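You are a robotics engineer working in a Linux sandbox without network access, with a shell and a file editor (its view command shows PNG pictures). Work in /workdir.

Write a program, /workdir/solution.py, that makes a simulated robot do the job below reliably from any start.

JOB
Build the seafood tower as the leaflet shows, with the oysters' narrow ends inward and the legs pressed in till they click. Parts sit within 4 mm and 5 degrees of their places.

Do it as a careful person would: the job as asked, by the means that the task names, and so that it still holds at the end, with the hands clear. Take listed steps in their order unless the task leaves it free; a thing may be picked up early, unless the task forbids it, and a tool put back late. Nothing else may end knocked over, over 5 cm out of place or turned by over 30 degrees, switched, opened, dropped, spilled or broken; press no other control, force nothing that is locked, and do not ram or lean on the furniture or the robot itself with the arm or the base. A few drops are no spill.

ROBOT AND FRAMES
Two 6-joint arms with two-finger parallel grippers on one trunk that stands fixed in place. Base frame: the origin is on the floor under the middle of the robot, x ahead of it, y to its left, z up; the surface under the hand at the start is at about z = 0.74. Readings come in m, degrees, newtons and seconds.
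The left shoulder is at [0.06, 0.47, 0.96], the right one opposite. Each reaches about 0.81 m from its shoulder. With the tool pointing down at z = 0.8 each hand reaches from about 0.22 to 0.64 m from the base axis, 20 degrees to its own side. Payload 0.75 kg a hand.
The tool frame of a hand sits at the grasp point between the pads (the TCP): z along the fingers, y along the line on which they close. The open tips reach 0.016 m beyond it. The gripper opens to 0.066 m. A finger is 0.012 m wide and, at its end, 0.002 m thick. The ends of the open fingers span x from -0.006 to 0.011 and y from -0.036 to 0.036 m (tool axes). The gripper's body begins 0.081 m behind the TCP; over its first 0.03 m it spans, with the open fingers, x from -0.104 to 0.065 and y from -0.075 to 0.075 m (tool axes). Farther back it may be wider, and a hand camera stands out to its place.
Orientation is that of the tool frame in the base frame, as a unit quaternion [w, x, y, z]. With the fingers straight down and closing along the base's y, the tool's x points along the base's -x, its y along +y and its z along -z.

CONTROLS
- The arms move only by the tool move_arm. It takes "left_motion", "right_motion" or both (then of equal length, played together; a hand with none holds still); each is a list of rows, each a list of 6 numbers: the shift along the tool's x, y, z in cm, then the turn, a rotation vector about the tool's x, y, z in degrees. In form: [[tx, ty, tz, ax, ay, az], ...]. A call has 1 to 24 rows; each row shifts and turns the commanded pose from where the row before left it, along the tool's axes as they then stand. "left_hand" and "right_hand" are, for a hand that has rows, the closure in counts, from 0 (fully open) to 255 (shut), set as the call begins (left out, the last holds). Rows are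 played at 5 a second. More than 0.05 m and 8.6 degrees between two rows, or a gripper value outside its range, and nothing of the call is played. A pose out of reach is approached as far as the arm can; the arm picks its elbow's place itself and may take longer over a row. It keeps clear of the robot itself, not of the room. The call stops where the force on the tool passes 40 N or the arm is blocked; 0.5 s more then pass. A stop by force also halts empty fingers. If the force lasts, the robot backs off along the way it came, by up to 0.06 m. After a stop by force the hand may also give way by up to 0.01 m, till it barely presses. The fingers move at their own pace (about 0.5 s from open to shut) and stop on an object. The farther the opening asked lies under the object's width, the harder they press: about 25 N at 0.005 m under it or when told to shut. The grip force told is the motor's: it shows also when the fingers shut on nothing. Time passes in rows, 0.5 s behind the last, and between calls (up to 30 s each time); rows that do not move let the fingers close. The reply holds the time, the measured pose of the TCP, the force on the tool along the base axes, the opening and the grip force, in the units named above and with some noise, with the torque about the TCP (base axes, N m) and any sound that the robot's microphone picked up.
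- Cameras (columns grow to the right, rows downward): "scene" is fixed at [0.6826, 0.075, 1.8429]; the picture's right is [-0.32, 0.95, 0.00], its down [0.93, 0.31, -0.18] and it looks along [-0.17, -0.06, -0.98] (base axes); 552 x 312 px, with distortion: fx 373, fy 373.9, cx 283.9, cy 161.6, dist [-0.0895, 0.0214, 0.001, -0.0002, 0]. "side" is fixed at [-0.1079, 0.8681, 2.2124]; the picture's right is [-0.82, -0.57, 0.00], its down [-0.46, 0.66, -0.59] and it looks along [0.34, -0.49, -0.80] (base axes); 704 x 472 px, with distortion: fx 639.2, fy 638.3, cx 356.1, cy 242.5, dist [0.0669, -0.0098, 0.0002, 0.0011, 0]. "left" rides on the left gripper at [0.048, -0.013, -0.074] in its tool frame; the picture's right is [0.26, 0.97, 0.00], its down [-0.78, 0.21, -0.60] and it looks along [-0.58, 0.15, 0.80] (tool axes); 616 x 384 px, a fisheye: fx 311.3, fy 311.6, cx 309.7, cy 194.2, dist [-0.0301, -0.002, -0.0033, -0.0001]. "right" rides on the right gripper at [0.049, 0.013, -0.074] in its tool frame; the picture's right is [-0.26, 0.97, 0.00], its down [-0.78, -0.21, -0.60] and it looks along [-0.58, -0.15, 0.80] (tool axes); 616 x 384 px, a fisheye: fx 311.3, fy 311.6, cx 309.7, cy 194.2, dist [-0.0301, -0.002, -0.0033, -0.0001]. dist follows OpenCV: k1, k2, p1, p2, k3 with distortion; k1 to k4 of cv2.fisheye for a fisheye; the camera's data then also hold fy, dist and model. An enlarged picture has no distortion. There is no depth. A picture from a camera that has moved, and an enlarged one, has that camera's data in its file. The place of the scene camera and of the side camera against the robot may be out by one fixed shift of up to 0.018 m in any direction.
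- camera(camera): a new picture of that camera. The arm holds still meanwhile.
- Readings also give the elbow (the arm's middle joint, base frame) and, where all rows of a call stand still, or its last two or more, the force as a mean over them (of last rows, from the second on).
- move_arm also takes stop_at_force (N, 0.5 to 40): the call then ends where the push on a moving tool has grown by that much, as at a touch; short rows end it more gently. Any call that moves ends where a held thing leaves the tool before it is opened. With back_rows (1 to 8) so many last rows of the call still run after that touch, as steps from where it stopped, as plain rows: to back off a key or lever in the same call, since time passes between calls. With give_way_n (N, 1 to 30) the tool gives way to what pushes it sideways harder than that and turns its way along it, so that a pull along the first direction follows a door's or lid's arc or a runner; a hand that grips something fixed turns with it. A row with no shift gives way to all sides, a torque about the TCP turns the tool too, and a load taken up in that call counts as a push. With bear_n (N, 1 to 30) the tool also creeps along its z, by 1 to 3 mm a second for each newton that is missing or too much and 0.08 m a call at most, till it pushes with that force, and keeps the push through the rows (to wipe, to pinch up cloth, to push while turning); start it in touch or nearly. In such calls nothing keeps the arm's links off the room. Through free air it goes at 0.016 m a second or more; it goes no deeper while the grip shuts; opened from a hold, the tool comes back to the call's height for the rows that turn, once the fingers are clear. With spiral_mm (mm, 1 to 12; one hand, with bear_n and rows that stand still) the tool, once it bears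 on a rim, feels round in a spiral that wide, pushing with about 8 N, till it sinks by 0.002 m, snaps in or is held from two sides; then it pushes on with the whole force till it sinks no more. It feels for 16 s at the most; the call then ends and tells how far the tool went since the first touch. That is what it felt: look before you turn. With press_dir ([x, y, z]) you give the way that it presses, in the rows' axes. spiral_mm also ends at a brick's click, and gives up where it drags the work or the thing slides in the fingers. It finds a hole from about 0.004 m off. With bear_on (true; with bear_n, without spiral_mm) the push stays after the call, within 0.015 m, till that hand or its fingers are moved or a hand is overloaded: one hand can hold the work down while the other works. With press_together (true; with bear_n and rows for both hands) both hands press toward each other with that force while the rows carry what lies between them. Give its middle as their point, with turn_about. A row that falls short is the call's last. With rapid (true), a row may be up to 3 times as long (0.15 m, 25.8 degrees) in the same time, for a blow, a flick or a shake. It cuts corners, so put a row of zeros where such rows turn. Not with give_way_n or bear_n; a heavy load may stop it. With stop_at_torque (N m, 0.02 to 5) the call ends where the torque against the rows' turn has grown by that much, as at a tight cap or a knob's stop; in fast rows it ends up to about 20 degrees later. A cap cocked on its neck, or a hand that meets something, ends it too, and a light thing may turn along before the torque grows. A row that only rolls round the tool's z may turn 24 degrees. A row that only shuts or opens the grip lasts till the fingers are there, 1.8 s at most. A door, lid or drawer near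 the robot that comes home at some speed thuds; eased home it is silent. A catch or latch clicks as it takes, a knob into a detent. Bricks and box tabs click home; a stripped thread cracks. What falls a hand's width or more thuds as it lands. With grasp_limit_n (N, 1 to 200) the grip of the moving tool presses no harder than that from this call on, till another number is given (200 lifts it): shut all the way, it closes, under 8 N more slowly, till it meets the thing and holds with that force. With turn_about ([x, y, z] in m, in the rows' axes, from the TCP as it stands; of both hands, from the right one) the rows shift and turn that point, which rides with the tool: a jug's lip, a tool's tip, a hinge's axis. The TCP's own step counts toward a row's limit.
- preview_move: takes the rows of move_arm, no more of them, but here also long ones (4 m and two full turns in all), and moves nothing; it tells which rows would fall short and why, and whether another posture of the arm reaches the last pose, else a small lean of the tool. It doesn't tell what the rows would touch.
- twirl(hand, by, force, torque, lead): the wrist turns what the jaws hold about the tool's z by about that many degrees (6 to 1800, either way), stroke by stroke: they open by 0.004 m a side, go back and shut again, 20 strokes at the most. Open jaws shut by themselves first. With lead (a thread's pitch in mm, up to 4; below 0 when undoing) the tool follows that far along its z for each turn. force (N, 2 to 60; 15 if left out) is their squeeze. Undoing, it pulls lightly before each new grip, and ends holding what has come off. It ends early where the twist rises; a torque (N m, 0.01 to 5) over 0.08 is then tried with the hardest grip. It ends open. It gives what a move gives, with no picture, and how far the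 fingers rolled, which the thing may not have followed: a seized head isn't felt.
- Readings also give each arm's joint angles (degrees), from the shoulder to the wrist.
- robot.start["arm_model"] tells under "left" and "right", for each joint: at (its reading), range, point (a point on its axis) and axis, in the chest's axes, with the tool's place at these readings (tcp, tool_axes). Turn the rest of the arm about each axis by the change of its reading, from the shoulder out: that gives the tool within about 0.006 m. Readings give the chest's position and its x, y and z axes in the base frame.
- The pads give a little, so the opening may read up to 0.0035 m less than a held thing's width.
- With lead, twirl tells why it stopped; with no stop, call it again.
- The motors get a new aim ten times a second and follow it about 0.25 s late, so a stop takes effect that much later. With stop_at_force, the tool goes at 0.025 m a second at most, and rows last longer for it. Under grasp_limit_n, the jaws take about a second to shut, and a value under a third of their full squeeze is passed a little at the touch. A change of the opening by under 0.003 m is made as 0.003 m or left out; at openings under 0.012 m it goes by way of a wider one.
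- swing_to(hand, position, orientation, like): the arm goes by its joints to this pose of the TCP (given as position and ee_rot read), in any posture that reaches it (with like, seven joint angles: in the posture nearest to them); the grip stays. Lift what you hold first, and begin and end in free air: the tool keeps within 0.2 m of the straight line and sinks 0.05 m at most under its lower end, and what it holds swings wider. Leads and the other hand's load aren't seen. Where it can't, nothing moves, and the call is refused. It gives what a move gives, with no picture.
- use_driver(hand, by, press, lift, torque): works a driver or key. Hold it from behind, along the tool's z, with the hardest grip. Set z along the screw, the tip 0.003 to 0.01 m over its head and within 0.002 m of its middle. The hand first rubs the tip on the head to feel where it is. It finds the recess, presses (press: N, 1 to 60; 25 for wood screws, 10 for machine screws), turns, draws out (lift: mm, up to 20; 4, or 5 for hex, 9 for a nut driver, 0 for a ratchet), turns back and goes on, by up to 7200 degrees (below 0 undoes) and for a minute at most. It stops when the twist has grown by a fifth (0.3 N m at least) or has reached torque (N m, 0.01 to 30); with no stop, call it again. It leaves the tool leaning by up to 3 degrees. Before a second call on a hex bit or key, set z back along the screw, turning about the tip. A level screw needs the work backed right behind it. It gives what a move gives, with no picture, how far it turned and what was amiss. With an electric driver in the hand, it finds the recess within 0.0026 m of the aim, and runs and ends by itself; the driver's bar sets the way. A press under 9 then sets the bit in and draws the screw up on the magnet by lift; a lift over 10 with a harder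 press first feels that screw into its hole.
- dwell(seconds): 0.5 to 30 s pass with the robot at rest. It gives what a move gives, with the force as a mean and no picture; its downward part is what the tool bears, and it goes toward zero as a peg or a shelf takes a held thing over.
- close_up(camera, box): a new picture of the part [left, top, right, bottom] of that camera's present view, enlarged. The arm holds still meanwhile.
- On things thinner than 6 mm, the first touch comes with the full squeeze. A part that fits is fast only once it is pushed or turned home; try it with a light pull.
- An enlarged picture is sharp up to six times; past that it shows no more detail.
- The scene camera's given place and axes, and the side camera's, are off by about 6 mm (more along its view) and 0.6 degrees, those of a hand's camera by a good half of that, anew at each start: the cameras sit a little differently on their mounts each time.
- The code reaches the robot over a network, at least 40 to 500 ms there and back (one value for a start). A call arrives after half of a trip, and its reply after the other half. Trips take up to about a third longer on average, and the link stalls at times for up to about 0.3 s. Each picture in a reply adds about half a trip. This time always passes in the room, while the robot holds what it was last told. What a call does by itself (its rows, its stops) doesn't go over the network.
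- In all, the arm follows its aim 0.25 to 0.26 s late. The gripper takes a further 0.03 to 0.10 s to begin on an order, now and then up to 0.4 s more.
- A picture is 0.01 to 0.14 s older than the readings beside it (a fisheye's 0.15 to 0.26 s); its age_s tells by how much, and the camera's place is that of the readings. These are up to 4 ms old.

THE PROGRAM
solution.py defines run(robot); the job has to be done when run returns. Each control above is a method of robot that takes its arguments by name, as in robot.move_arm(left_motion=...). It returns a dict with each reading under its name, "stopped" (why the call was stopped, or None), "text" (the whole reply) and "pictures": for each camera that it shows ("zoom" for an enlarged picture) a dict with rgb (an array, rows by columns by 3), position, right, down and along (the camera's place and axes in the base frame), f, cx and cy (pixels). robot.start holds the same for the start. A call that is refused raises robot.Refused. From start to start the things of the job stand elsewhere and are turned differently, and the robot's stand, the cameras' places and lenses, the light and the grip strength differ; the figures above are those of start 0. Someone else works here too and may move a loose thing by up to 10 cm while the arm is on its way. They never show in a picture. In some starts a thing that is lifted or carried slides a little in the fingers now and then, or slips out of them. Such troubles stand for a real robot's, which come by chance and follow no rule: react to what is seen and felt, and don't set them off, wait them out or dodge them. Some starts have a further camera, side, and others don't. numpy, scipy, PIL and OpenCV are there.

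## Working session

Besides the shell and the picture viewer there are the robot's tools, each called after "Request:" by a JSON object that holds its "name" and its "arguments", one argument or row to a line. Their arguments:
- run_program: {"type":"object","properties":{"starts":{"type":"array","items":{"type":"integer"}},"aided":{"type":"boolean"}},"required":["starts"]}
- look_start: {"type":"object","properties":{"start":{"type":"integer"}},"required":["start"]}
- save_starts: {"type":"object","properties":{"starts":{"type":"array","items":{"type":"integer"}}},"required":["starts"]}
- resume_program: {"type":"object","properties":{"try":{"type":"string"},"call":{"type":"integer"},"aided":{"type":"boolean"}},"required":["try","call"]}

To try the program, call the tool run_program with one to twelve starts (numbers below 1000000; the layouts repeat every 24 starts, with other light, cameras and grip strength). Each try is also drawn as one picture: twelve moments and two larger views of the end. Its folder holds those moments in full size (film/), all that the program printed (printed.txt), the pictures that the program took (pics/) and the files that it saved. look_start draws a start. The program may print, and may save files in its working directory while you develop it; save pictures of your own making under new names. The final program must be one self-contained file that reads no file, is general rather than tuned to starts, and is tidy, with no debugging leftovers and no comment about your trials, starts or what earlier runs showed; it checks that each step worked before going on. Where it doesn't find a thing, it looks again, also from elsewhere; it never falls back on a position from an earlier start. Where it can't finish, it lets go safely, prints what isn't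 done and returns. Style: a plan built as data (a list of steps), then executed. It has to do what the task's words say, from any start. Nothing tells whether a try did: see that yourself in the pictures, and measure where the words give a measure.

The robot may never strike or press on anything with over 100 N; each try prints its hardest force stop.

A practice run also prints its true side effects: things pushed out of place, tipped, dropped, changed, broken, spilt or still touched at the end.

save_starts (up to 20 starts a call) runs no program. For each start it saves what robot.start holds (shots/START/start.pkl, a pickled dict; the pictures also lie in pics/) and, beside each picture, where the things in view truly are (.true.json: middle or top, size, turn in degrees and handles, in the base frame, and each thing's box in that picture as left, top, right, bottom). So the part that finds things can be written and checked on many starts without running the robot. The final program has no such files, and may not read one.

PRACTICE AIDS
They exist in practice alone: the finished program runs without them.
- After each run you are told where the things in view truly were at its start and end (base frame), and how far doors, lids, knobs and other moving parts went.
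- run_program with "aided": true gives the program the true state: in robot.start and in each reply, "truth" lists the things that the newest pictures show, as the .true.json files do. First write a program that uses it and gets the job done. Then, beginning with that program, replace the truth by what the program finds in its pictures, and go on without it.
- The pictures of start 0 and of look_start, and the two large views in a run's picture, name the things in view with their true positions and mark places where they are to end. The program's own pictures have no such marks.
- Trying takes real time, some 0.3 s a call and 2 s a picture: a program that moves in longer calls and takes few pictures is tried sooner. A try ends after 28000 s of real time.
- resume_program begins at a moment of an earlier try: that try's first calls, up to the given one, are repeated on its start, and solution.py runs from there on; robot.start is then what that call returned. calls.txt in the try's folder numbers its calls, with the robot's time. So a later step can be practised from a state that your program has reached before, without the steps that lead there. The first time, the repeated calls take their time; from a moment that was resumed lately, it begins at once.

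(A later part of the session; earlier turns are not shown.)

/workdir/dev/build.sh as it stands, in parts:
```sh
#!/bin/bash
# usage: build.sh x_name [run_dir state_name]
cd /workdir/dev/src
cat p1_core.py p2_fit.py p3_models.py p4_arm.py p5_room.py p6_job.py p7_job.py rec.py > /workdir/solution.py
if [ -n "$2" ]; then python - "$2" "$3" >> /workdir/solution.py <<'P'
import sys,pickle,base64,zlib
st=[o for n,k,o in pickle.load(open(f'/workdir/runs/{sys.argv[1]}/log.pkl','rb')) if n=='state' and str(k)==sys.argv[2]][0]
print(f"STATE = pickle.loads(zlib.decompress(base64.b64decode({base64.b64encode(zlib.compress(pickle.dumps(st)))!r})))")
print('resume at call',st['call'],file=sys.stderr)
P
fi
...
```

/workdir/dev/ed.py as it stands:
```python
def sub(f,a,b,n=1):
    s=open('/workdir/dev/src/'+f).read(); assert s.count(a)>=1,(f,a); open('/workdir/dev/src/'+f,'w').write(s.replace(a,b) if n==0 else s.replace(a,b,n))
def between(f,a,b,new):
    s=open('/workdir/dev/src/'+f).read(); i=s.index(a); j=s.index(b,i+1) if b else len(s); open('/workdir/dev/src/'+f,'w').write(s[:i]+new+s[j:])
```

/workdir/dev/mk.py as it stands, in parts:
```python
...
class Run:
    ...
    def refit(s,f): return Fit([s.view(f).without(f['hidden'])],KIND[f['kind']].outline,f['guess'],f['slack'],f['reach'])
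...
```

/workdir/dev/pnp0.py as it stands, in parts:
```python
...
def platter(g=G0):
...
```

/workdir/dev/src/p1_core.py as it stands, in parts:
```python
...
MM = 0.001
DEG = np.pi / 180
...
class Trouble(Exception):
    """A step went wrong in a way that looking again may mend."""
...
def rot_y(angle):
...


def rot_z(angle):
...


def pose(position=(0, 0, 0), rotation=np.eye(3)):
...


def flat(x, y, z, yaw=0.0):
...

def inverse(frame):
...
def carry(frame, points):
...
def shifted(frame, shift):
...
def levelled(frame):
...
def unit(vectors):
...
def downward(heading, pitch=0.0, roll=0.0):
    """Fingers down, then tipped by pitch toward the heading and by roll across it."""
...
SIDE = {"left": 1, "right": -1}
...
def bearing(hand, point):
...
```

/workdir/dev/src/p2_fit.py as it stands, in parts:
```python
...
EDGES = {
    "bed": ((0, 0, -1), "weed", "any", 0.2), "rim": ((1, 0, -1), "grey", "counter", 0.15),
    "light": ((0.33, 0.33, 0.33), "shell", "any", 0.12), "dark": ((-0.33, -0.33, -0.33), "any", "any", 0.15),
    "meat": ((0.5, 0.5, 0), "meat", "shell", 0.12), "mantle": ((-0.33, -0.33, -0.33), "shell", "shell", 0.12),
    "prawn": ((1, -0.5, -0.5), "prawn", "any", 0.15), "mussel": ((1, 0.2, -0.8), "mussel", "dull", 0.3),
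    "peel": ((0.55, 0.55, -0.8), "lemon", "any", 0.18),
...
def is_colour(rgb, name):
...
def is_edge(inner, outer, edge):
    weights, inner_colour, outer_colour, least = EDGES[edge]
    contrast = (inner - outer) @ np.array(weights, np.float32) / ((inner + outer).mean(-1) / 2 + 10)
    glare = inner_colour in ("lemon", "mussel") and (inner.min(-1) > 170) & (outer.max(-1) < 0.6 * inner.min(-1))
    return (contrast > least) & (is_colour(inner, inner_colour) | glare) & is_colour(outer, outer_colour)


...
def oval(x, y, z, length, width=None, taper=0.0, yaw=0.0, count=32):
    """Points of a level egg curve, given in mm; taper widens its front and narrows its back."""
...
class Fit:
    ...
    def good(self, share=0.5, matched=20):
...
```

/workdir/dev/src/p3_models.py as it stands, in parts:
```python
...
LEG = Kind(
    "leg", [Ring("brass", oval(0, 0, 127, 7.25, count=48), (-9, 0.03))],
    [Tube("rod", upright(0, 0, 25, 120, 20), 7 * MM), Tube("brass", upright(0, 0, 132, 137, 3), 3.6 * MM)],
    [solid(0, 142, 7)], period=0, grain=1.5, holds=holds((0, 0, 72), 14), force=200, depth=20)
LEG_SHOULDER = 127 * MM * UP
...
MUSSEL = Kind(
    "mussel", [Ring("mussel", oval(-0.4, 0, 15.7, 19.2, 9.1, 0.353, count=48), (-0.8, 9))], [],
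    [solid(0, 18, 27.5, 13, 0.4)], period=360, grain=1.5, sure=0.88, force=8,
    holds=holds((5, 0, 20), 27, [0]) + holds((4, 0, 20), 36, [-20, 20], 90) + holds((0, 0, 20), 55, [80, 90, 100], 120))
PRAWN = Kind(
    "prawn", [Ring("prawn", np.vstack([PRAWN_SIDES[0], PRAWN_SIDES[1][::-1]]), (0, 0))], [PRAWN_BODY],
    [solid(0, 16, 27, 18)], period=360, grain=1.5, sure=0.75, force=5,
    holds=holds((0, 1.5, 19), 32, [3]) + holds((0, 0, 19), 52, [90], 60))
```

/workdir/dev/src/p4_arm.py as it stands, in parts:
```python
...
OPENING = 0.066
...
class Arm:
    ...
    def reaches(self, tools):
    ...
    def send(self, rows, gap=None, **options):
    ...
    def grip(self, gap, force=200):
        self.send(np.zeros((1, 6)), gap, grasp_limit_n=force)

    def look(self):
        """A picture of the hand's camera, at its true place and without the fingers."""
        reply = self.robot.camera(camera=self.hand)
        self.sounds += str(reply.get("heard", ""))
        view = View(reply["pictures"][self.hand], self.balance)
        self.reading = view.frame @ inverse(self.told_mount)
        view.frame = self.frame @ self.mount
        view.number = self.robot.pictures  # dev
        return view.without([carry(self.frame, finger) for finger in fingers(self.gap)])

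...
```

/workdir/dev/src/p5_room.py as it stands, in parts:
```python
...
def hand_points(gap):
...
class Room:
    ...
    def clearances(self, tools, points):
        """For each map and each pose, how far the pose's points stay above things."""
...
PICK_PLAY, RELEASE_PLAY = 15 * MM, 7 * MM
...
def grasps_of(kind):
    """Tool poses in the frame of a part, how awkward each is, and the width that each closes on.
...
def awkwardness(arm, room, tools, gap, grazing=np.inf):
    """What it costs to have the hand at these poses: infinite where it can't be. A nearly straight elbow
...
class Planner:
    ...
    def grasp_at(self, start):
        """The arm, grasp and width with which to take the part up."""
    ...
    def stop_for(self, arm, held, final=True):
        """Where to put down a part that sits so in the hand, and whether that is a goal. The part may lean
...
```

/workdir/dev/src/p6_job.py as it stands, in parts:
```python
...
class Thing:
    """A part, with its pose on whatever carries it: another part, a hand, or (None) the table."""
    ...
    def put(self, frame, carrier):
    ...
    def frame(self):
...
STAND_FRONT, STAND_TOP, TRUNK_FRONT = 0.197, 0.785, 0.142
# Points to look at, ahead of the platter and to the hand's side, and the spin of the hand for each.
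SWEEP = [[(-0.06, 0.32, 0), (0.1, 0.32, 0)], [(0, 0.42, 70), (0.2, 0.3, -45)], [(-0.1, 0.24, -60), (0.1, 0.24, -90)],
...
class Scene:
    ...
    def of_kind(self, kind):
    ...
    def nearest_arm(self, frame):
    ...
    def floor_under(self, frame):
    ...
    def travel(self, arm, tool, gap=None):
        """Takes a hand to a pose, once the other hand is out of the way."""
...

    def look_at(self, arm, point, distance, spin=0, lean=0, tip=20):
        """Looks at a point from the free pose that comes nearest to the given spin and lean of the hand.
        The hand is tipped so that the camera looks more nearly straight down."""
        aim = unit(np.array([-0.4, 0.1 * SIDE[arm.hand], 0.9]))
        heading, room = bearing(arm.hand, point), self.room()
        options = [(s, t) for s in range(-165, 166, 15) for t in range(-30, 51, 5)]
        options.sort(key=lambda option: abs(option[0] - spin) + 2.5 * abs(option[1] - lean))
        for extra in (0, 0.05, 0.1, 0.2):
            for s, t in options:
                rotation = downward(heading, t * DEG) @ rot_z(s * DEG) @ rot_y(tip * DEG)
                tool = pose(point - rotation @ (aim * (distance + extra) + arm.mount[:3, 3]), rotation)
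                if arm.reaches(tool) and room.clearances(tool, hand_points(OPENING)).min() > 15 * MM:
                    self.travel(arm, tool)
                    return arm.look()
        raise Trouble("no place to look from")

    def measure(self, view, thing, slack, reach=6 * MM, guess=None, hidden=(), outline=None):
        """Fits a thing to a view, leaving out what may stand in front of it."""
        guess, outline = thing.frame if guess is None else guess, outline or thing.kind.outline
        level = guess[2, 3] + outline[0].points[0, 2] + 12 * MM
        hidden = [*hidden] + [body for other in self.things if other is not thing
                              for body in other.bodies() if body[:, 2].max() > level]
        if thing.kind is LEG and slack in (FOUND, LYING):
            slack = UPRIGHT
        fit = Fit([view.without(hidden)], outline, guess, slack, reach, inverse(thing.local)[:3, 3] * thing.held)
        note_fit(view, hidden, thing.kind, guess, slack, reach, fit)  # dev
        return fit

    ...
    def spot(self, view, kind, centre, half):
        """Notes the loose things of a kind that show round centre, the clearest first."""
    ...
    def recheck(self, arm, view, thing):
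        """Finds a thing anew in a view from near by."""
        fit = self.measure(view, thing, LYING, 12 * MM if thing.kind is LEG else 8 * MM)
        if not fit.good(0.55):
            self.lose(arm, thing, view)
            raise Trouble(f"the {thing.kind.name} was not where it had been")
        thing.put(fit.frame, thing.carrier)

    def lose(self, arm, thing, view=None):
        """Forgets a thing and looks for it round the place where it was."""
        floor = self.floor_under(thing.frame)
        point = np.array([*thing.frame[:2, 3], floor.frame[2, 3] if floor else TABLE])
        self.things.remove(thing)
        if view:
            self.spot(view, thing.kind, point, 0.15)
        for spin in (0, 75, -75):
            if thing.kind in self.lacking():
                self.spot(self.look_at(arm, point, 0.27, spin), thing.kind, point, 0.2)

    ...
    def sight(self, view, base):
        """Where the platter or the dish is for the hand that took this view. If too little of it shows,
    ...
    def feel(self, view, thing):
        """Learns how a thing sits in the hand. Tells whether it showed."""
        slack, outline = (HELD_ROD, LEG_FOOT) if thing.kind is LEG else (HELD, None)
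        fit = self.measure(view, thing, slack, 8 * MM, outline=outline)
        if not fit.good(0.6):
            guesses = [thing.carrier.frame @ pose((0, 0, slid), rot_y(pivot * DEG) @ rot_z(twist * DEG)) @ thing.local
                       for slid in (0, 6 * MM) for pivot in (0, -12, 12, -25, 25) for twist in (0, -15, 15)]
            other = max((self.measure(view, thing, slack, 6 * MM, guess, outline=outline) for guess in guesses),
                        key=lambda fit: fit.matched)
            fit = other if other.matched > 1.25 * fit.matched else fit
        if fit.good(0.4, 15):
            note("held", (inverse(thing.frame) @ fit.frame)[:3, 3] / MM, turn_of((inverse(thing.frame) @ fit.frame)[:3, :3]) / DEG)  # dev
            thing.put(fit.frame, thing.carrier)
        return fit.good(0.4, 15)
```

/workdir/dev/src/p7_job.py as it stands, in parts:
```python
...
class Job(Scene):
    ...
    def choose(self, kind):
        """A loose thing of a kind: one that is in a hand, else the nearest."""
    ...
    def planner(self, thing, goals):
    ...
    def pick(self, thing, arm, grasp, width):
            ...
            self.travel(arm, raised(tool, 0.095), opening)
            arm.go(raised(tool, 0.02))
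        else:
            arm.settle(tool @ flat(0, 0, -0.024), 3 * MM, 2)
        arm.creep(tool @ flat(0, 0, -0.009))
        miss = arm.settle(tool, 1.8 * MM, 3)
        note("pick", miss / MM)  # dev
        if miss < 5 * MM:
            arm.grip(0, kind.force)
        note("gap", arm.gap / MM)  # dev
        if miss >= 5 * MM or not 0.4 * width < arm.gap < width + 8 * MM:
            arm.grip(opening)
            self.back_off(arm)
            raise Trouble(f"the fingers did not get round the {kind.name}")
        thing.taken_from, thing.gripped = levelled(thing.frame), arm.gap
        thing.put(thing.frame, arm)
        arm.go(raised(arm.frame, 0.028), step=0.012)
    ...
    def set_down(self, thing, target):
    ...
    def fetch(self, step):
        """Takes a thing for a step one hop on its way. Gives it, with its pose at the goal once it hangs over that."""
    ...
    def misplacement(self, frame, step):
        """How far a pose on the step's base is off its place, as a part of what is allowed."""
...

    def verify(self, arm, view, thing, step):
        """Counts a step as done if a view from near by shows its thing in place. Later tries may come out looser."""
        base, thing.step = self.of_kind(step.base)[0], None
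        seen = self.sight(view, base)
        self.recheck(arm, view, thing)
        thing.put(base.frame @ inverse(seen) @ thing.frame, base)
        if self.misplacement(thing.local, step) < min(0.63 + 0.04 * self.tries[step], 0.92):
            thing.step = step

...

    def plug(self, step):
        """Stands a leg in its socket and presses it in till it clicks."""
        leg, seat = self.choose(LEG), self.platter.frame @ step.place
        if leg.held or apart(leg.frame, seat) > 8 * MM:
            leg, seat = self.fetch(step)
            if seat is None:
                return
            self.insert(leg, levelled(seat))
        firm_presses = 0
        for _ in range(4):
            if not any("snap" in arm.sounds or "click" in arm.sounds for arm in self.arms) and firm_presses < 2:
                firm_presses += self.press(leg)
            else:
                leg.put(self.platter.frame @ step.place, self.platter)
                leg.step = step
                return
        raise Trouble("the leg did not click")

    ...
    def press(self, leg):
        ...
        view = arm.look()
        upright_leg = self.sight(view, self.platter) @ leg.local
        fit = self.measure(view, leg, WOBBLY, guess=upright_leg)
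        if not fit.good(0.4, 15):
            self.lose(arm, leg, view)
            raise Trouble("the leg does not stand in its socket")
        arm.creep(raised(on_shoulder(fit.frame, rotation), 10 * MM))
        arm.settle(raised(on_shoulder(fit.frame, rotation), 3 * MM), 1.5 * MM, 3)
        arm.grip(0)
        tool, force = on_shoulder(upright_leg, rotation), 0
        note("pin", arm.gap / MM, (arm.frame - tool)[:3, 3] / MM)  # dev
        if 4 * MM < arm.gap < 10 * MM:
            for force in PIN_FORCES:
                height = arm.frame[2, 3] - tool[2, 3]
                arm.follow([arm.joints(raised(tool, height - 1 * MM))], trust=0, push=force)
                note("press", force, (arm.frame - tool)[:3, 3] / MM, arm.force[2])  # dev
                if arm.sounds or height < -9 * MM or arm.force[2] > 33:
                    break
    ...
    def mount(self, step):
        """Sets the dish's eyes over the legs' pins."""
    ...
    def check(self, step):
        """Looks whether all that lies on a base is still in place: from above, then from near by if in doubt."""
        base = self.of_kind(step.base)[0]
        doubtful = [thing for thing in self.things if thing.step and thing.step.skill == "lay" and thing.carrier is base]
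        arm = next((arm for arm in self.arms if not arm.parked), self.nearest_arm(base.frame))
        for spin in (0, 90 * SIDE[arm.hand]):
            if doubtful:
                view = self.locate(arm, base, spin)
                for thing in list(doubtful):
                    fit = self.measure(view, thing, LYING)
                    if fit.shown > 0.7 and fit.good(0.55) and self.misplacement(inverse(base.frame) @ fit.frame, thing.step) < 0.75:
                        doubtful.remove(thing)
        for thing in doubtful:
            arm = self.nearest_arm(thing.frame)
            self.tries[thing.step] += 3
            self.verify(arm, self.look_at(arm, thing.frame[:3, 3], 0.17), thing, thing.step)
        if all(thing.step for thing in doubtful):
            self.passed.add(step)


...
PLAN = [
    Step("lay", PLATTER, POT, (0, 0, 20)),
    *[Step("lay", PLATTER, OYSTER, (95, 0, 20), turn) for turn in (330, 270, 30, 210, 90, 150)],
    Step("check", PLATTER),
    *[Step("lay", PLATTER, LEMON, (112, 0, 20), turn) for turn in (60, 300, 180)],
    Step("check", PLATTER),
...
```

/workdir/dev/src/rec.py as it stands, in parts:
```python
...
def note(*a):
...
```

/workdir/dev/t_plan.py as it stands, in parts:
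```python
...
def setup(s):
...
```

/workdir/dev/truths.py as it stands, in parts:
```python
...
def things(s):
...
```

```bash
cd /workdir/dev; python - <<'P'
from ed import *
sub('p3_models.py','oval(-0.4, 0, 15.7, 19.2, 9.1, 0.353, count=48)','oval(-0.4, 0, 15.7, 19.2, 9.1, 0.353, count=60)')
sub('p4_arm.py','''        self.send(np.zeros((1, 6)), gap, grasp_limit_n=force)
''','''        self.send(np.zeros((1, 6)), gap, grasp_limit_n=force)

    def clasp(self, force=200):
        """Shuts the fingers and waits till they stand still."""
        self.grip(0, force)
        for _ in range(3):
            before = self.gap
            self.send(np.zeros((1, 6)))
            if before - self.gap < 0.6 * MM:
                break
''')
sub('p7_job.py','arm.grip(0, kind.force)','arm.clasp(kind.force)')
sub('p7_job.py','''        arm.grip(0)
        tool, force''','''        arm.clasp()
        tool, force''')
between('p6_job.py','    def look_at(self','    def measure','''    def look_at(self, arm, point, distance, spin=0, lean=0, tip=20, unhidden=False):
        """Looks at a point from the free pose that comes nearest to the given spin and lean of the hand, if asked
        with nothing in the line of sight. The hand is tipped so that the camera looks more nearly straight down."""
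        aim = unit(np.array([-0.4, 0.1 * SIDE[arm.hand], 0.9]))
        heading, room = bearing(arm.hand, point), self.room()
        line = arm.mount[:3, 3] + np.arange(0, distance - 0.035, 0.008)[:, None] * aim
        options = [(s, t) for s in range(-165, 166, 15) for t in range(-30, 51, 5)]
        options.sort(key=lambda option: abs(option[0] - spin) + 2.5 * abs(option[1] - lean))
        for extra, strict in [(0, True)] * unhidden + [(extra, False) for extra in (0, 0.05, 0.1, 0.2)]:
            for s, t in options:
                rotation = downward(heading, t * DEG) @ rot_z(s * DEG) @ rot_y(tip * DEG)
                tool = pose(point - rotation @ (aim * (distance + extra) + arm.mount[:3, 3]), rotation)
                if (arm.reaches(tool) and room.clearances(tool, hand_points(OPENING)).min() > 15 * MM
                        and not (strict and min(room.clearances(shifted(tool, side), line)[3] for side in AROUND) < 0)):
                    self.travel(arm, tool)
                    return arm.look()
        raise Trouble("no place to look from")

''')
sub('p6_job.py','# Points to look at,','AROUND = oval(0, 0, 0, 10, count=6)\n# Points to look at,')
sub('p6_job.py','''        if not fit.good(0.55):
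            self.lose(arm, thing, view)''','''        if not fit.good(0.55, 12):
            self.lose(arm, thing, view)''')
sub('p6_job.py','self.spot(self.look_at(arm, point, 0.27, spin), thing.kind, point, 0.2)','self.spot(self.look_at(arm, point, 0.27, spin, unhidden=True), thing.kind, point, 0.2)')
sub('p6_job.py','''        if not fit.good(0.6):
            guesses''','''        if not fit.good(0.55, 10):
            guesses''')
sub('p6_job.py','if fit.good(0.4, 15):\n            note("held"','if fit.good(0.4, 10):\n            note("held"')
sub('p6_job.py','return fit.good(0.4, 15)','return fit.good(0.4, 10)')
between('p7_job.py','    def verify(self','    def plug(self','''    def in_place(self, thing, step):
        """Whether a thing lies well within what is allowed. Later tries may come out looser."""
        return (thing.carrier is self.of_kind(step.base)[0]
                and self.misplacement(thing.local, step) < min(0.63 + 0.04 * self.tries[step], 0.92))

    def verify(self, thing, step, arm=None):
        """Counts a step as done if a view from near by shows its thing in place: the view of the hand
        that has just let go of it, or a new one."""
        base, thing.step = self.of_kind(step.base)[0], None
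        if arm:
            view = arm.look()
        else:
            arm = self.nearest_arm(thing.frame)
            view = self.look_at(arm, thing.frame[:3, 3], 0.17, unhidden=True)
        seen = self.sight(view, base)
        self.recheck(arm, view, thing)
        thing.put(base.frame @ inverse(seen) @ thing.frame, base)
        if self.in_place(thing, step):
            thing.step = step

    # ------------------------------------------------------------ the steps

    def lay(self, step):
        """Lays a thing on its bed."""
        thing = self.choose(step.kind)
        if self.in_place(thing, step):
            self.verify(thing, step)
            return
        thing, target = self.fetch(step)
        if target is not None:
            arm = thing.carrier
            self.set_down(thing, target)
            self.verify(thing, step, arm)

''')
sub('p7_job.py','''            arm = self.nearest_arm(thing.frame)
            self.tries[thing.step] += 3
            self.verify(arm, self.look_at(arm, thing.frame[:3, 3], 0.17), thing, thing.step)''','''            self.tries[thing.step] += 3
            self.verify(thing, thing.step)''')
P
cat > t_a.py <<'P'
from mk import *
R=Run('022_start9')
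fs={}
for f in R.fits:
    if f['kind']=='mussel': fs.setdefault(f['pic'],f)
def ev(): return ' '.join('%d:%.2f'%(c,R.refit(f).share) for c,f in fs.items())
print(ev())
old=is_edge
def is_edge(inner,outer,edge):
    weights, inner_colour, outer_colour, least = EDGES[edge]
    contrast = (inner - outer) @ np.array(weights, np.float32) / ((inner + outer).mean(-1) / 2 + 10)
    glare = inner_colour in ("lemon", "mussel") and (inner.min(-1) > 170) & (outer.max(-1) < 0.6 * inner.min(-1))
    dark = outer_colour=='dull' and outer.max(-1)<0.62*inner.max(-1)
    return (contrast > least) & (is_colour(inner, inner_colour) | glare) & (is_colour(outer, outer_colour)|dark)
import mk; mk.is_edge=is_edge
print(ev())
P
OMP_NUM_THREADS=1 python t_a.py
```

```text
294:0.75 300:0.81 303:0.86 306:0.47 309:1.00 315:1.00 317:1.00 319:1.00 322:1.00 326:0.77 334:0.30 340:0.80 344:0.80 352:0.69 354:0.92 361:0.95 364:0.80 370:0.69 373:0.75 381:0.58 385:0.48 387:0.52 391:0.72 393:0.95
294:1.00 300:1.00 303:1.00 306:0.56 309:1.00 315:1.00 317:1.00 319:1.00 322:1.00 326:1.00 334:0.53 340:1.00 344:1.00 352:1.00 354:1.00 361:1.00 364:1.00 370:1.00 373:0.96 381:1.00 385:1.00 387:1.00 391:1.00 393:1.00
```

```bash
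cd /workdir/dev; python - <<'P'
from ed import *
sub('p2_fit.py','''    return (contrast > least) & (is_colour(inner, inner_colour) | glare) & is_colour(outer, outer_colour)
''','''    dark = outer_colour == "dull" and outer.max(-1) < 0.62 * inner.max(-1)
    return (contrast > least) & (is_colour(inner, inner_colour) | glare) & (is_colour(outer, outer_colour) | dark)
''')
P
cat t_spot.py; cat t_plan.py; cat truths.py
```

```text
from mk import *
from truths import things
import time,sys
KN={'oyster':OYSTER,'lemon half':LEMON,'sauce pot':POT,'prawn':PRAWN,'mussel':MUSSEL,'small ice dish':DISH}
def truth_in(job,s):
    T=things(s%24); p=[t for t in T if 'platter' in t['name']][0]
    P=flat(*p['centre'][:2],TABLE,(p['yaw']+90)*DEG); P=P@flat(0,0,0,120*DEG*round(wrap(yaw_of(job.platter.frame)-yaw_of(P))/(120*DEG)))
    M=job.platter.frame@inverse(P); out=[]
    for t in T:
        if t['name'] in KN:
            k=KN[t['name']]; F=flat(*t['centre'][:2],t['foot_top_z'][0],t['yaw']*DEG)
            if k is DISH: F=F@flat(0,0,0,90*DEG)@flat(-.0105,0,0)
            out.append((k,M@F))
    return out,M
if __name__=='__main__':
  for s in sys.argv[1:]:
    r=Run('011_start'+s); s=int(s); job=restore(None,[o for n,k,o in r.log if n=='state'][0]); job.surveyed=False; tr,M=truth_in(job,s)
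    print('==',s,'frame error at stand',(carry(M,[.2,.2,.77])-[.2,.2,.77])/MM); t0=time.time(); ims=[]
    for i,f in enumerate([f for f in r.fits if 'point' in f]):
        v=r.view(f); n=len(job.things)
        for kind in job.lacking(): job.spot(v,kind,f['point'],0.25)
        print(i,'new',''.join(t.kind.name[:2]+' ' for t in job.things[n:]),end='| ')
        im=np.clip(v.image,0,255).astype(np.uint8)[:,:,::-1].copy()
        for t in job.things[1:]:
            eye=(inverse(t.frame)@v.frame)[:3,3]
            for pc in t.kind.outline:
                for u in v.project(carry(t.frame,pc.seen_from(eye)[0])): cv2.circle(im,tuple(np.clip(u,-1e4,1e4).round().astype(int)),1,(255,0,255),-1)
        ims.append(im)
    print('\n lacking',[k.name for k in job.lacking()],round(time.time()-t0,1))
    for t in job.things[1:]:
        c=[F for k,F in tr if k is t.kind and apart(F,t.frame)<.02]
        print('  ',t.kind.name[:3],(np.r_[(t.frame[:3,3]-c[0][:3,3])/MM,wrap(yaw_of(t.frame)-yaw_of(c[0]),t.kind.period or 1e-9)/DEG].round(0)) if c else ('?',((t.frame[:3,3]-job.platter.frame[:3,3])/MM).round(0)),end='')
    print()
    cv2.imwrite(f'/workdir/viz/spot{s}.png',np.vstack([np.hstack(ims[i:i+3]+[0*ims[0]]*(3-len(ims[i:i+3]))) for i in (0,3,6)]))
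from mk import *
from truths import things
import time,sys
class R: pass
KN={'oyster':OYSTER,'lemon half':LEMON,'sauce pot':POT,'prawn':PRAWN,'mussel':MUSSEL,'small ice dish':DISH}
def setup(s):
    r=R(); r.start=pickle.load(open(f'/workdir/shots/{s}/start.pkl','rb')); job=Job(r,PLAN); job.surveyed=True
    T=things(s); p=[t for t in T if 'platter' in t['name']][0]
    job.platter=Thing(PLATTER,flat(*p['centre'][:2],TABLE,wrap((p['yaw']+90)*DEG,120*DEG))); job.things=[job.platter]
    for t in T:
        if t['name'] in KN:
            k=KN[t['name']]; F=flat(*t['centre'][:2],t['foot_top_z'][0],t['yaw']*DEG)
            if k is DISH:
                F=F@flat(0,0,0,90*DEG)@flat(-.0105,0,0)
                for dx in (-.075,0,.075): job.things.append(Thing(LEG,F@flat(0.006+dx,-.143,0)))
            job.things.append(Thing(k,F))
    cx,cy=p['centre'][:2]; a=cells_of(np.array([[cx-.175,cy-.185],[cx+.23,cy+.185]])); job.bare[a[0,1]:a[1,1],a[0,0]:a[1,0]]=True
    return job
if __name__=='__main__':
  for s in map(int,sys.argv[1:]):
    job=setup(s); c=job.platter.frame[:2,3]; line=f'{s} dL {np.linalg.norm(c-[.06,.47]):.2f} dR {np.linalg.norm(c-[.06,-.47]):.2f}'; t0=time.time(); last=None
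    for step in PLAN:
        free=[t for t in job.of_kind(step.kind) if t.step is None]
        if not free: job.things.append(Thing(step.kind,flat(c[0]+.05,c[1]+.3,.744)))
        th=job.choose(step); base=job.of_kind(step.base)[0]; line+=' |'+step.kind.name[:2] if step.kind is not last else ' ,'; last=step.kind
        for hop in range(5):
            room=job.room(th); goals=[base.frame@step.place@flat(0,0,0,t) for t in th.kind.turns]
            try: arm,g,w,stops,on=plan_hop(job.arms,room,th.kind,th.frame,goals,job.rests(room,th))
            except Trouble: line+=' XXX'; th.put(goals[0],base); th.step=step; break
            cs=on+awkwardness(arm,room,stops@g,min(OPENING,w+RELEASE_PLAY)); i=cs.argmin()
            line+=' '+'*'*bool(w>.03 and th.kind is MUSSEL); pit=np.degrees(np.arcsin(g[2,0])); rol=np.degrees(np.arcsin(g[2,1]))
            line+=f'{arm.hand[0]}{abs(pit):.0f}'+(f'/{abs(rol):.0f}' if abs(rol)>1 else '')+('!' if cs[i]-on[i]>=25 else '')
            th.put(stops[i],job.floor_under(stops[i]))
            if i<len(goals): th.step=step; break
    print(line,round(time.time()-t0),flush=True)
import json,glob,numpy as np
def things(s):
    out=[]
    for f in glob.glob(f'/workdir/shots/{s}/pics/*.true.json'):
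        for t in json.load(open(f))['things']:
            if not any(o['name']==t['name'] and o['centre']==t['centre'] for o in out): out.append(t)
    return out
if __name__=='__main__':
  for s in range(24):
    T=things(s)
    from collections import Counter
    c=Counter(t['name'] for t in T)
    p=[t for t in T if t['name']=='large ice platter'][0]
    d=[t for t in T if t['name']=='small ice dish']
    P=np.array(p['centre'])
    print(s,p['centre'],p['yaw'],'dL %.3f dR %.3f'%(np.hypot(P[0]-.06,P[1]-.47),np.hypot(P[0]-.06,P[1]+.47)),d and (d[0]['centre'],d[0]['yaw']),dict(c) if s<3 else list(c.values()),'mus',[(t['centre'][:2],round(np.hypot(t['centre'][0]-.06,t['centre'][1]-.47),2)) for t in T if t['name']=='mussel'])
```

```bash
cd /workdir/dev; python - <<'P'
s=open('t_plan.py').read(); s=s[:s.index("if __name__")]+'''if __name__=='__main__':
  for s in map(int,sys.argv[1:]):
    job=setup(s); c=job.platter.frame[:2,3]; line=f'{s} dL {np.linalg.norm(c-[.06,.47]):.2f} dR {np.linalg.norm(c-[.06,-.47]):.2f}'; t0=time.time(); last=None
    for step in PLAN:
        if not step.kind: continue
        free=[t for t in job.of_kind(step.kind) if t.step is None]
        if not free: job.things.append(Thing(step.kind,flat(c[0]+.05,c[1]+.3,.744)))
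        th=job.choose(step.kind); base=job.of_kind(step.base)[0]; line+=' |'+step.kind.name[:2] if step.kind is not last else ' ,'; last=step.kind
        goals=[base.frame@step.place@flat(0,0,0,t) for t in th.kind.turns]
        for hop in range(5):
            pl=job.planner(th,goals)
            try:
                arm,g,w=pl.grasp_at(th.frame); arm.reading=th.frame@g; arm.gap=w; th.taken_from=th.frame; th.put(th.frame,arm)
                tg,ok=pl.stop_for(arm,th.local)
            except Trouble: line+=' XXX'; th.put(goals[0],base); th.step=step; break
            cost=awkwardness(arm,pl.room,(tg@g)[None],w+RELEASE_PLAY)[0]
            line+=' '+'*'*bool(w>.034 and th.kind in(MUSSEL,PRAWN)); pit=np.degrees(np.arcsin(g[2,0])); rol=np.degrees(np.arcsin(g[2,1]))
            line+=f'{arm.hand[0]}{abs(pit):.0f}'+(f'/{abs(rol):.0f}' if abs(rol)>1 else '')+(f'!{cost:.0f}' if cost>=35 else '')
            th.put(levelled(tg),job.floor_under(tg))
            if ok: th.step=step; break
        if th.kind is LEG:
            grasps,strain,_=grasps_of(LEG); T=np.array([pose(carry(th.frame,LEG_SHOULDER)-g[:3,:3]@[(3-7*g[2,0])*MM,0,.016],g[:3,:3]) for g in grasps])
            cs=np.array([awkwardness(a,job.room(th),T,.033)+strain/2+20*(a is not arm) for a in job.arms]); h,i=divmod(cs.argmin(),len(T))
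            line+=f'(P{job.arms[h].hand[0]}{abs(np.degrees(np.arcsin(T[i,2,0]))):.0f}:{cs.min():.0f})'
    print(line,round(time.time()-t0),flush=True)
'''
open('t_plan.py','w').write(s)
P
(OMP_NUM_THREADS=1 nohup python t_plan.py $(seq 0 23) > /tmp/plan.txt 2>&1 &) ; sleep 20; cat /tmp/plan.txt; ./build.sh x_all
```

```text
0 dL 0.70 dR 0.63 |sa r15 |oy l10 r29/10 , l15 r5 , l10 r40 , l15 r5 , l25 , l10 |le r5 l30 , r10 , r0 |le r38(Pr40:23) , r25(Pr30:14) , r0(Pr0:0) |sm r20 |pr l0 r35 , l0 r20 , l0 l25 |mu l5 r25/10 , *l45 r29/10 , l0 r20 12
```

Request:
{"name": "run_program", "arguments": {
  "starts": [0,1],
  "aided": true
}}

```text
start 0: the program ran to its end; ended at 1600 s after 845 calls; force stops 0; side effects: none; picture: runs/023_start0/film.png
truly, at the start (base frame, m): large ice platter middle [0.528, -0.055, 0.76], turned -93.0 degrees; oyster middle [0.367, 0.366, 0.755], turned 63.0 degrees; oyster middle [0.376, 0.269, 0.755], turned -8.0 degrees; oyster middle [0.374, 0.186, 0.755], turned 2.0 degrees; oyster middle [0.47, 0.349, 0.755], turned -5.0 degrees; oyster middle [0.468, 0.266, 0.755], turned 7.0 degrees; oyster middle [0.466, 0.183, 0.755], turned -4.0 degrees; lemon half middle [0.4, -0.275, 0.755], turned -97.0 degrees; lemon half middle [0.392, -0.341, 0.755], turned -97.0 degrees; lemon half middle [0.384, -0.406, 0.755], turned -97.0 degrees; sauce pot middle [0.376, -0.472, 0.761], turned -97.0 degrees; small ice dish middle [0.56, -0.364, 0.777], turned -97.0 degrees; prawn middle [0.549, 0.35, 0.752], turned 5.0 degrees; mussel middle [0.616, 0.281, 0.753], turned -128.0 degrees; prawn middle [0.548, 0.266, 0.752], turned -6.0 degrees; mussel middle [0.745, 0.262, 0.749], turned -114.0 degrees
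truly, at the end (base frame, m): large ice platter middle [0.529, -0.054, 0.76], turned -93.0 degrees; oyster middle [0.449, -0.004, 0.771], turned 148.0 degrees; oyster middle [0.444, -0.097, 0.771], turned -154.0 degrees; oyster middle [0.524, -0.15, 0.771], turned -93.0 degrees; oyster middle [0.533, 0.041, 0.771], turned 86.0 degrees; oyster middle [0.613, -0.013, 0.771], turned 25.0 degrees; oyster middle [0.608, -0.105, 0.771], turned -33.0 degrees; lemon half middle [0.591, 0.041, 0.771], turned -11.0 degrees; lemon half middle [0.579, -0.154, 0.771], turned -101.0 degrees; lemon half middle [0.417, -0.049, 0.771], turned -11.0 degrees; sauce pot middle [0.528, -0.055, 0.777], turned 4.0 degrees; small ice dish middle [0.522, -0.063, 0.904], turned 147.0 degrees; prawn middle [0.504, -0.008, 0.892], turned 117.0 degrees; mussel middle [0.552, -0.099, 0.892], turned -63.0 degrees; prawn middle [0.582, -0.056, 0.892], turned -1.0 degrees; mussel middle [0.558, -0.009, 0.892], turned 59.0 degrees
lay lemon half at 60 degrees on the platter: the left arm would meet the robot's body
plug leg at 0 degrees on the platter: the platter did not show where it should
lay prawn at 240 degrees on the small dish: the left arm stopped in row 3 (left hand): the held thing left the tool; the commanded pose is now the measured one
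lay prawn at 240 degrees on the small dish: the fingers did not get round the prawn
lay prawn at 240 degrees on the small dish: the prawn was not where it had been
lay prawn at 240 degrees on the small dish: the fingers did not get round the prawn
lay prawn at 240 degrees on the small dish: the left arm stopped in row 4 (left hand): the held thing left the tool; the commanded pose is now the measured one
lay prawn at 240 degrees on the small dish: the left arm stopped in row 5 (left hand): the held thing left the tool; the commanded pose is now the measured one
lay prawn at 240 degrees on the small dish: the prawn was not where it had been

start 1: the program ran to its end; ended at 1620 s after 758 calls; force stops 0; side effects: st mussel1 is still touched; picture: runs/023_start1/film.png
truly, at the start (base frame, m): large ice platter middle [0.386, -0.152, 0.76], turned -89.0 degrees; oyster middle [0.291, 0.248, 0.755], turned 5.0 degrees; oyster middle [0.291, 0.165, 0.755], turned -7.0 degrees; oyster middle [0.296, 0.07, 0.755], turned 104.0 degrees; oyster middle [0.383, 0.248, 0.755], turned -4.0 degrees; oyster middle [0.383, 0.165, 0.755], turned 8.0 degrees; oyster middle [0.383, 0.082, 0.755], turned -3.0 degrees; lemon half middle [0.3, -0.376, 0.755], turned -92.0 degrees; lemon half middle [0.298, -0.442, 0.755], turned -92.0 degrees; lemon half middle [0.295, -0.508, 0.755], turned -92.0 degrees; sauce pot middle [0.292, -0.574, 0.761], turned -92.0 degrees; small ice dish middle [0.467, -0.45, 0.777], turned -92.0 degrees; prawn middle [0.463, 0.25, 0.752], turned 6.0 degrees; mussel middle [0.539, 0.232, 0.753], turned 30.0 degrees; prawn middle [0.463, 0.167, 0.752], turned -5.0 degrees; mussel middle [0.645, 0.101, 0.749], turned 43.0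 degrees
truly, at the end (base frame, m): large ice platter middle [0.386, -0.152, 0.76], turned -89.0 degrees; oyster middle [0.305, -0.106, 0.771], turned 150.0 degrees; oyster middle [0.303, -0.201, 0.771], turned -151.0 degrees; oyster middle [0.386, -0.248, 0.771], turned -91.0 degrees; oyster middle [0.385, -0.059, 0.771], turned 91.0 degrees; oyster middle [0.468, -0.103, 0.771], turned 31.0 degrees; oyster middle [0.469, -0.198, 0.771], turned -29.0 degrees; lemon half middle [0.44, -0.054, 0.771], turned -140.0 degrees; lemon half middle [0.273, -0.153, 0.771], turned 172.0 degrees; lemon half middle [0.443, -0.248, 0.771], turned -95.0 degrees; sauce pot middle [0.386, -0.151, 0.777], turned -95.0 degrees; small ice dish middle [0.397, -0.152, 0.904], turned -89.0 degrees; prawn middle [0.357, -0.106, 0.892], turned 120.0 degrees; mussel middle [0.539, 0.232, 0.753], turned 30.0 degrees; prawn middle [0.36, -0.198, 0.892], turned -120.0 degrees; mussel middle [0.649, 0.101, 0.785], turned 44.0 degrees
lay oyster at 30 degrees on the platter: the oyster was not where it had been
lay lemon half at 180 degrees on the platter: no lemon half is to be found
lay lemon half at 180 degrees on the platter: no lemon half is to be found
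lay mussel at 60 degrees on the small dish: no free way for the left hand
lay mussel at 60 degrees on the small dish: no free way for the left hand
lay mussel at 60 degrees on the small dish: no free way for the left hand
lay mussel at 60 degrees on the small dish: no free way for the left hand
lay mussel at 60 degrees on the small dish: no free way for the left hand
lay mussel at 60 degrees on the small dish: no free way for the left hand
lay mussel at 60 degrees on the small dish: no free way for the left hand
lay mussel at 60 degrees on the small dish: no free way for the left hand
lay mussel at 60 degrees on the small dish: no free way for the left hand
lay mussel at 60 degrees on the small dish: no free way for the left hand
lay mussel at 60 degrees on the small dish: no free way for the left hand
lay mussel at 60 degrees on the small dish: no free way for the left hand
stopping: gave up on: lay mussel at 60 degrees on the small dish
d[1] * final)
                                         ^^^^^^^^^^^^
    val = self.func(instance)
  File "solution.py", line 863, in relayed
    resting, onward = self.costs_at(self.rests, PICK_PLAY), self.direct
                                                            ^^^^^^^^^^^
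    val = self.func(instance)
  File "solution.py", line 858, in direct
    return self.costs_at(self.goals, RELEASE_PLAY).min(0)
           ~~~~~~~~~~~~~^^^^^^^^^^^^^^^^^^^^^^^^^^
  File "solution.py", line 854, in costs_at
    return costs.reshape(len(frames), -1)
           ~~~~~~~~~~~~~^^^^^^^^^^^^^^^^^
ValueError: cannot reshape array of size 0 into shape (0,newaxis)
```

```bash
cd /workdir/dev; ls /workdir/runs/023_start0; cat /tmp/plan.txt | cut -c1-330
```

```text
calls.txt
film
film.png
log.pkl
notes.txt
pics
printed.txt
solution.py
0 dL 0.70 dR 0.63 |sa r15 |oy l10 r29/10 , l15 r5 , l10 r40 , l15 r5 , l25 , l10 |le r5 l30 , r10 , r0 |le r38(Pr40:23) , r25(Pr30:14) , r0(Pr0:0) |sm r20 |pr l0 r35 , l0 r20 , l0 l25 |mu l5 r25/10 , *l45 r29/10 , l0 r20 12
1 dL 0.70 dR 0.46 |sa r0 |oy r25/5 , r10 , l0 r0 , l0 r0 , l10 , l15 |le r0 , r5 , r5 |le r0(Pr0:0) , r0(Pr0:0) , r0(Pr0:0) |sm r0 |pr l0 r0 , l0 r0 , l25 |mu *l35 r0 , l0 r5 , l0 r0 8
2 dL 0.63 dR 0.56 |sa r0 |oy l45 , l0 r0 , l0 r25 , l0 r0 , l0 , l0 |le r25!40 , r0 , r0 |le r20(Pr20:9) , r10(Pr10:4) , r0(Pr0:0) |sm r5 |pr l42/5 , l5 , l42/5 |mu l10/5 , l45/5 , l15/5 6
3 dL 0.61 dR 0.52 |sa r5 |oy l40 , l0 r0 , l5/5 , l5/10 , l0 , l0 |le r20 , r0 , r5 |le r10(Pr10:4) , r0(Pr5:1) , r0(Pr0:0) |sm r0 |pr l40 , l37 , l0 |mu l30 , l15/10 , l10 4
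4 dL 0.65 dR 0.56 |sa r0 |oy l0 r5 , l0 r0 , l0 r25 , l0 r0 , l0 , l0 |le r30 , r0 , r0 |le r15(Pr20:8) , r10(Pr10:4) , r0(Pr0:0) |sm r0 |pr l10 r10 , l0 r5 , l10 |mu l37/5 r5 , l15/10 , l15/5 7
5 dL 0.64 dR 0.56 |sa r0 |oy l0 r10 , l0 r0 , l0 r20 , l0 r0 , l0 , l0 |le r25!35 , r0 , r0 |le r20(Pr20:8) , r5(Pr10:3) , r0(Pr0:0) |sm r0 |pr l0 r10 , l0 r0 , l10 |mu l40 , l32 , l25 7
6 dL 0.65 dR 0.55 |sa r0 |oy l0 r5 , l0 r0 , l0 r20 , l0 r0 , l0 , l0 |le r25!35 , r0 , r0 |le r15(Pr20:7) , r5(Pr10:3) , r0(Pr0:0) |sm r0 |pr l0 r10 , l0 r0 , l10 |mu l42 , l30/5 , l25 6
7 dL 0.64 dR 0.57 |sa r5 |oy l45/5 , r38 , l5/15 , l0 r0 , l0 , l0 |le r30 , r0 , r5 |le r20(Pr25:10) , r10(Pr15:4) , r0(Pr0:0) |sm r5 |pr l42/5 , l5 , l42/5 |mu l15/5 , l35 , l20/5 5
8 dL 0.62 dR 0.53 |sa r5 |oy l40 , l0 r0 , l5/10 , l0/10 , l0 , l0 |le r20 , r0 , r5 |le r10(Pr15:4) , r0(Pr10:2) , r0(Pr0:0) |sm r0 |pr l40 , l32/5 , l5 |mu l15/5 r5 , l20 , l15 4
9 dL 0.62 dR 0.54 |sa r5 |oy l0 r0 , l42 , l5/10 , l0/10 , l0 , l0 |le r25 , r0 , r5 |le r10(Pr15:5) , r5(Pr10:2) , r0(Pr0:0) |sm r0 |pr l40 , l32/5 , l5 |mu l30 , l20 , l15 4
10 dL 0.61 dR 0.53 |sa r5 |oy l38 , l0 r0 , l10/5 , l5/5 , l0 , l0 |le r20 , r0 , r5 |le r5(Pr10:3) , r0(Pr5:1) , r0(Pr0:0) |sm r0 |pr l35 , l25/5 , l0 |mu l30 , l10 , l10 3
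11 dL 0.73 dR 0.50 |sa r10 |oy l0 r0 , r20 , l0 r10 , l0 r0 , l25 , l30 |le r15 , r0 , r0 |le r5(Pr10:2) , r0(Pr0:0) , r0(Pr0:0) |sm r0 |pr l0 r0 , l0 r0 , l0 r0 |mu l20 r0 , XXX , l0 r10 8
12 dL 0.66 dR 0.60 |sa r5 |oy l0 r15/5 , l0 r0 , l0 r35 , l0 r0 , l5 , l0 |le r15 l20 , r0 , r0 |le r30(Pr30:15) , r20(Pr20:9) , r0(Pr0:0) |sm r15 |pr l42/10 , l0 r0/5 , l15 |mu l42 , l34/15 , l15/5 6
13 dL 0.70 dR 0.54 |sa r0 |oy l5 r15 , l5 r5 , l29/10 , l5 r5 , l10 , l29/10 |le r15 , r5 , r0 |le r20(Pr25:10) , r0(Pr0:0) , r0(Pr0:0) |sm r0 |pr l0 r10 , l0 r5 , l0 r5 |mu XXX , l35 r5 , l0 r5 8
14 dL 0.63 dR 0.53 |sa r5 |oy l45 , r25 , l0 r15 , l5/10 , l0 , l0 |le r20 , r0 , r5 |le r10(Pr15:4) , r0(Pr5:1) , r0(Pr0:0) |sm r0 |pr l40/5 , l37/5 , l5 |mu l34/10 , l10/5 , l20 6
15 dL 0.64 dR 0.54 |sa r5 |oy l0 r0 , l0 r0 , l0 r20 , l0 r0 , l0 , l5 |le r25 , r0 , r5 |le r10(Pr15:5) , r5(Pr10:2) , r0(Pr0:0) |sm r0 |pr l0 r5 , l0 r0 , l10 |mu l35 , l20/5 , l15/5 7
16 dL 0.64 dR 0.54 |sa r5 |oy l0 r0 , l0 r0 , l0 r20 , l0 r0 , l0 , l0 |le r25 , r0 , r10 |le r15(Pr15:6) , r5(Pr10:2) , r0(Pr0:0) |sm r0 |pr l0 r5 , l0 r0 , l10 |mu l38 , l0/5 r10 , l25 7
17 dL 0.68 dR 0.62 |sa r15 |oy l10 r25/10 , l5 r5 , l5 r42 , l10 r0 , l15 , l5 |le r0 l25 , r10 , r0 |le r38(Pr38:21) , r25(Pr25:12) , r0(Pr0:0) |sm r20 |pr l20 , l0 r32 , l0 r25 |mu *l32 l0 r32 , l30/5 , l0 r25/5 9
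18 dL 0.72 dR 0.48 |sa r5 |oy r25/5 , r15 , l0 r5 , l0 r0 , l20 , l20 |le r10 , r5 , r10 |le r0(Pr0:0) , r0(Pr0:0) , r0(Pr0:0) |sm r0 |pr l0 r0 , l0 r0 , l25 |mu l20 r5 , l20 r0 , l0 r0 8
19 dL 0.62 dR 0.54 |sa r5 |oy l42 , l0 r0 , l10/10 , l0/10 , l0 , l5 |le r25 , r0 , r5 |le r10(Pr15:5) , r5(Pr10:3) , r0(Pr0:0) |sm r0 |pr l40 , l35/5 , l5 |mu l10 r5 , l29/15!39 , l15 5
20 dL 0.73 dR 0.50 |sa r5 |oy r25/5 , r10 , l0 r10 , l0 r0 , l25 , l25 |le r15 , r5 , r5 |le r0(Pr5:2) , r0(Pr0:0) , r0(Pr0:0) |sm r0 |pr l0 r0 , l0 r0 , l0 r0 |mu l30 r0 , l0 r0 , l0 r10 8
21 dL 0.68 dR 0.60 |sa r10 |oy l5 r25/5 , l5 r0 , l5 r38 , l5 r0 , l15 , l5 |le r45!42 , r5 , r0 |le r32(Pr32:17) , r20(Pr25:10) , r0(Pr0:0) |sm r15 |pr l0 r25 , l0 r20 , l15 |mu l20 r20/5 , *l30 r25 , l0 r20 9
22 dL 0.74 dR 0.60 |sa r10 |oy l0 r25/5 , l0 r15 , l0 r35 , l0 r15 , l30/5 , l20 |le r38!44 , r5 , r0 |le r30(Pr32:16) , r15(Pr20:7) , r0(Pr0:0) |sm r15 |pr l0 r25 , l0 r15 , l5 r20/5 |mu l15 r0/5 , l10 r25 , l5 r10 9
23 dL 0.69 dR 0.61 |sa r10 |oy l10 r35/5 , l10 r0 , l10 r38 , l5 r0 , l15 , l5 |le r45!47 , r10 , r0 |le r35(Pr35:20) , r20(Pr25:10) , r10(Pr0:0) |sm r15 |pr l5 l20 , l0 r30 , l0 r20 |mu XXX , l15 r20 , l0 r20/5 10
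```

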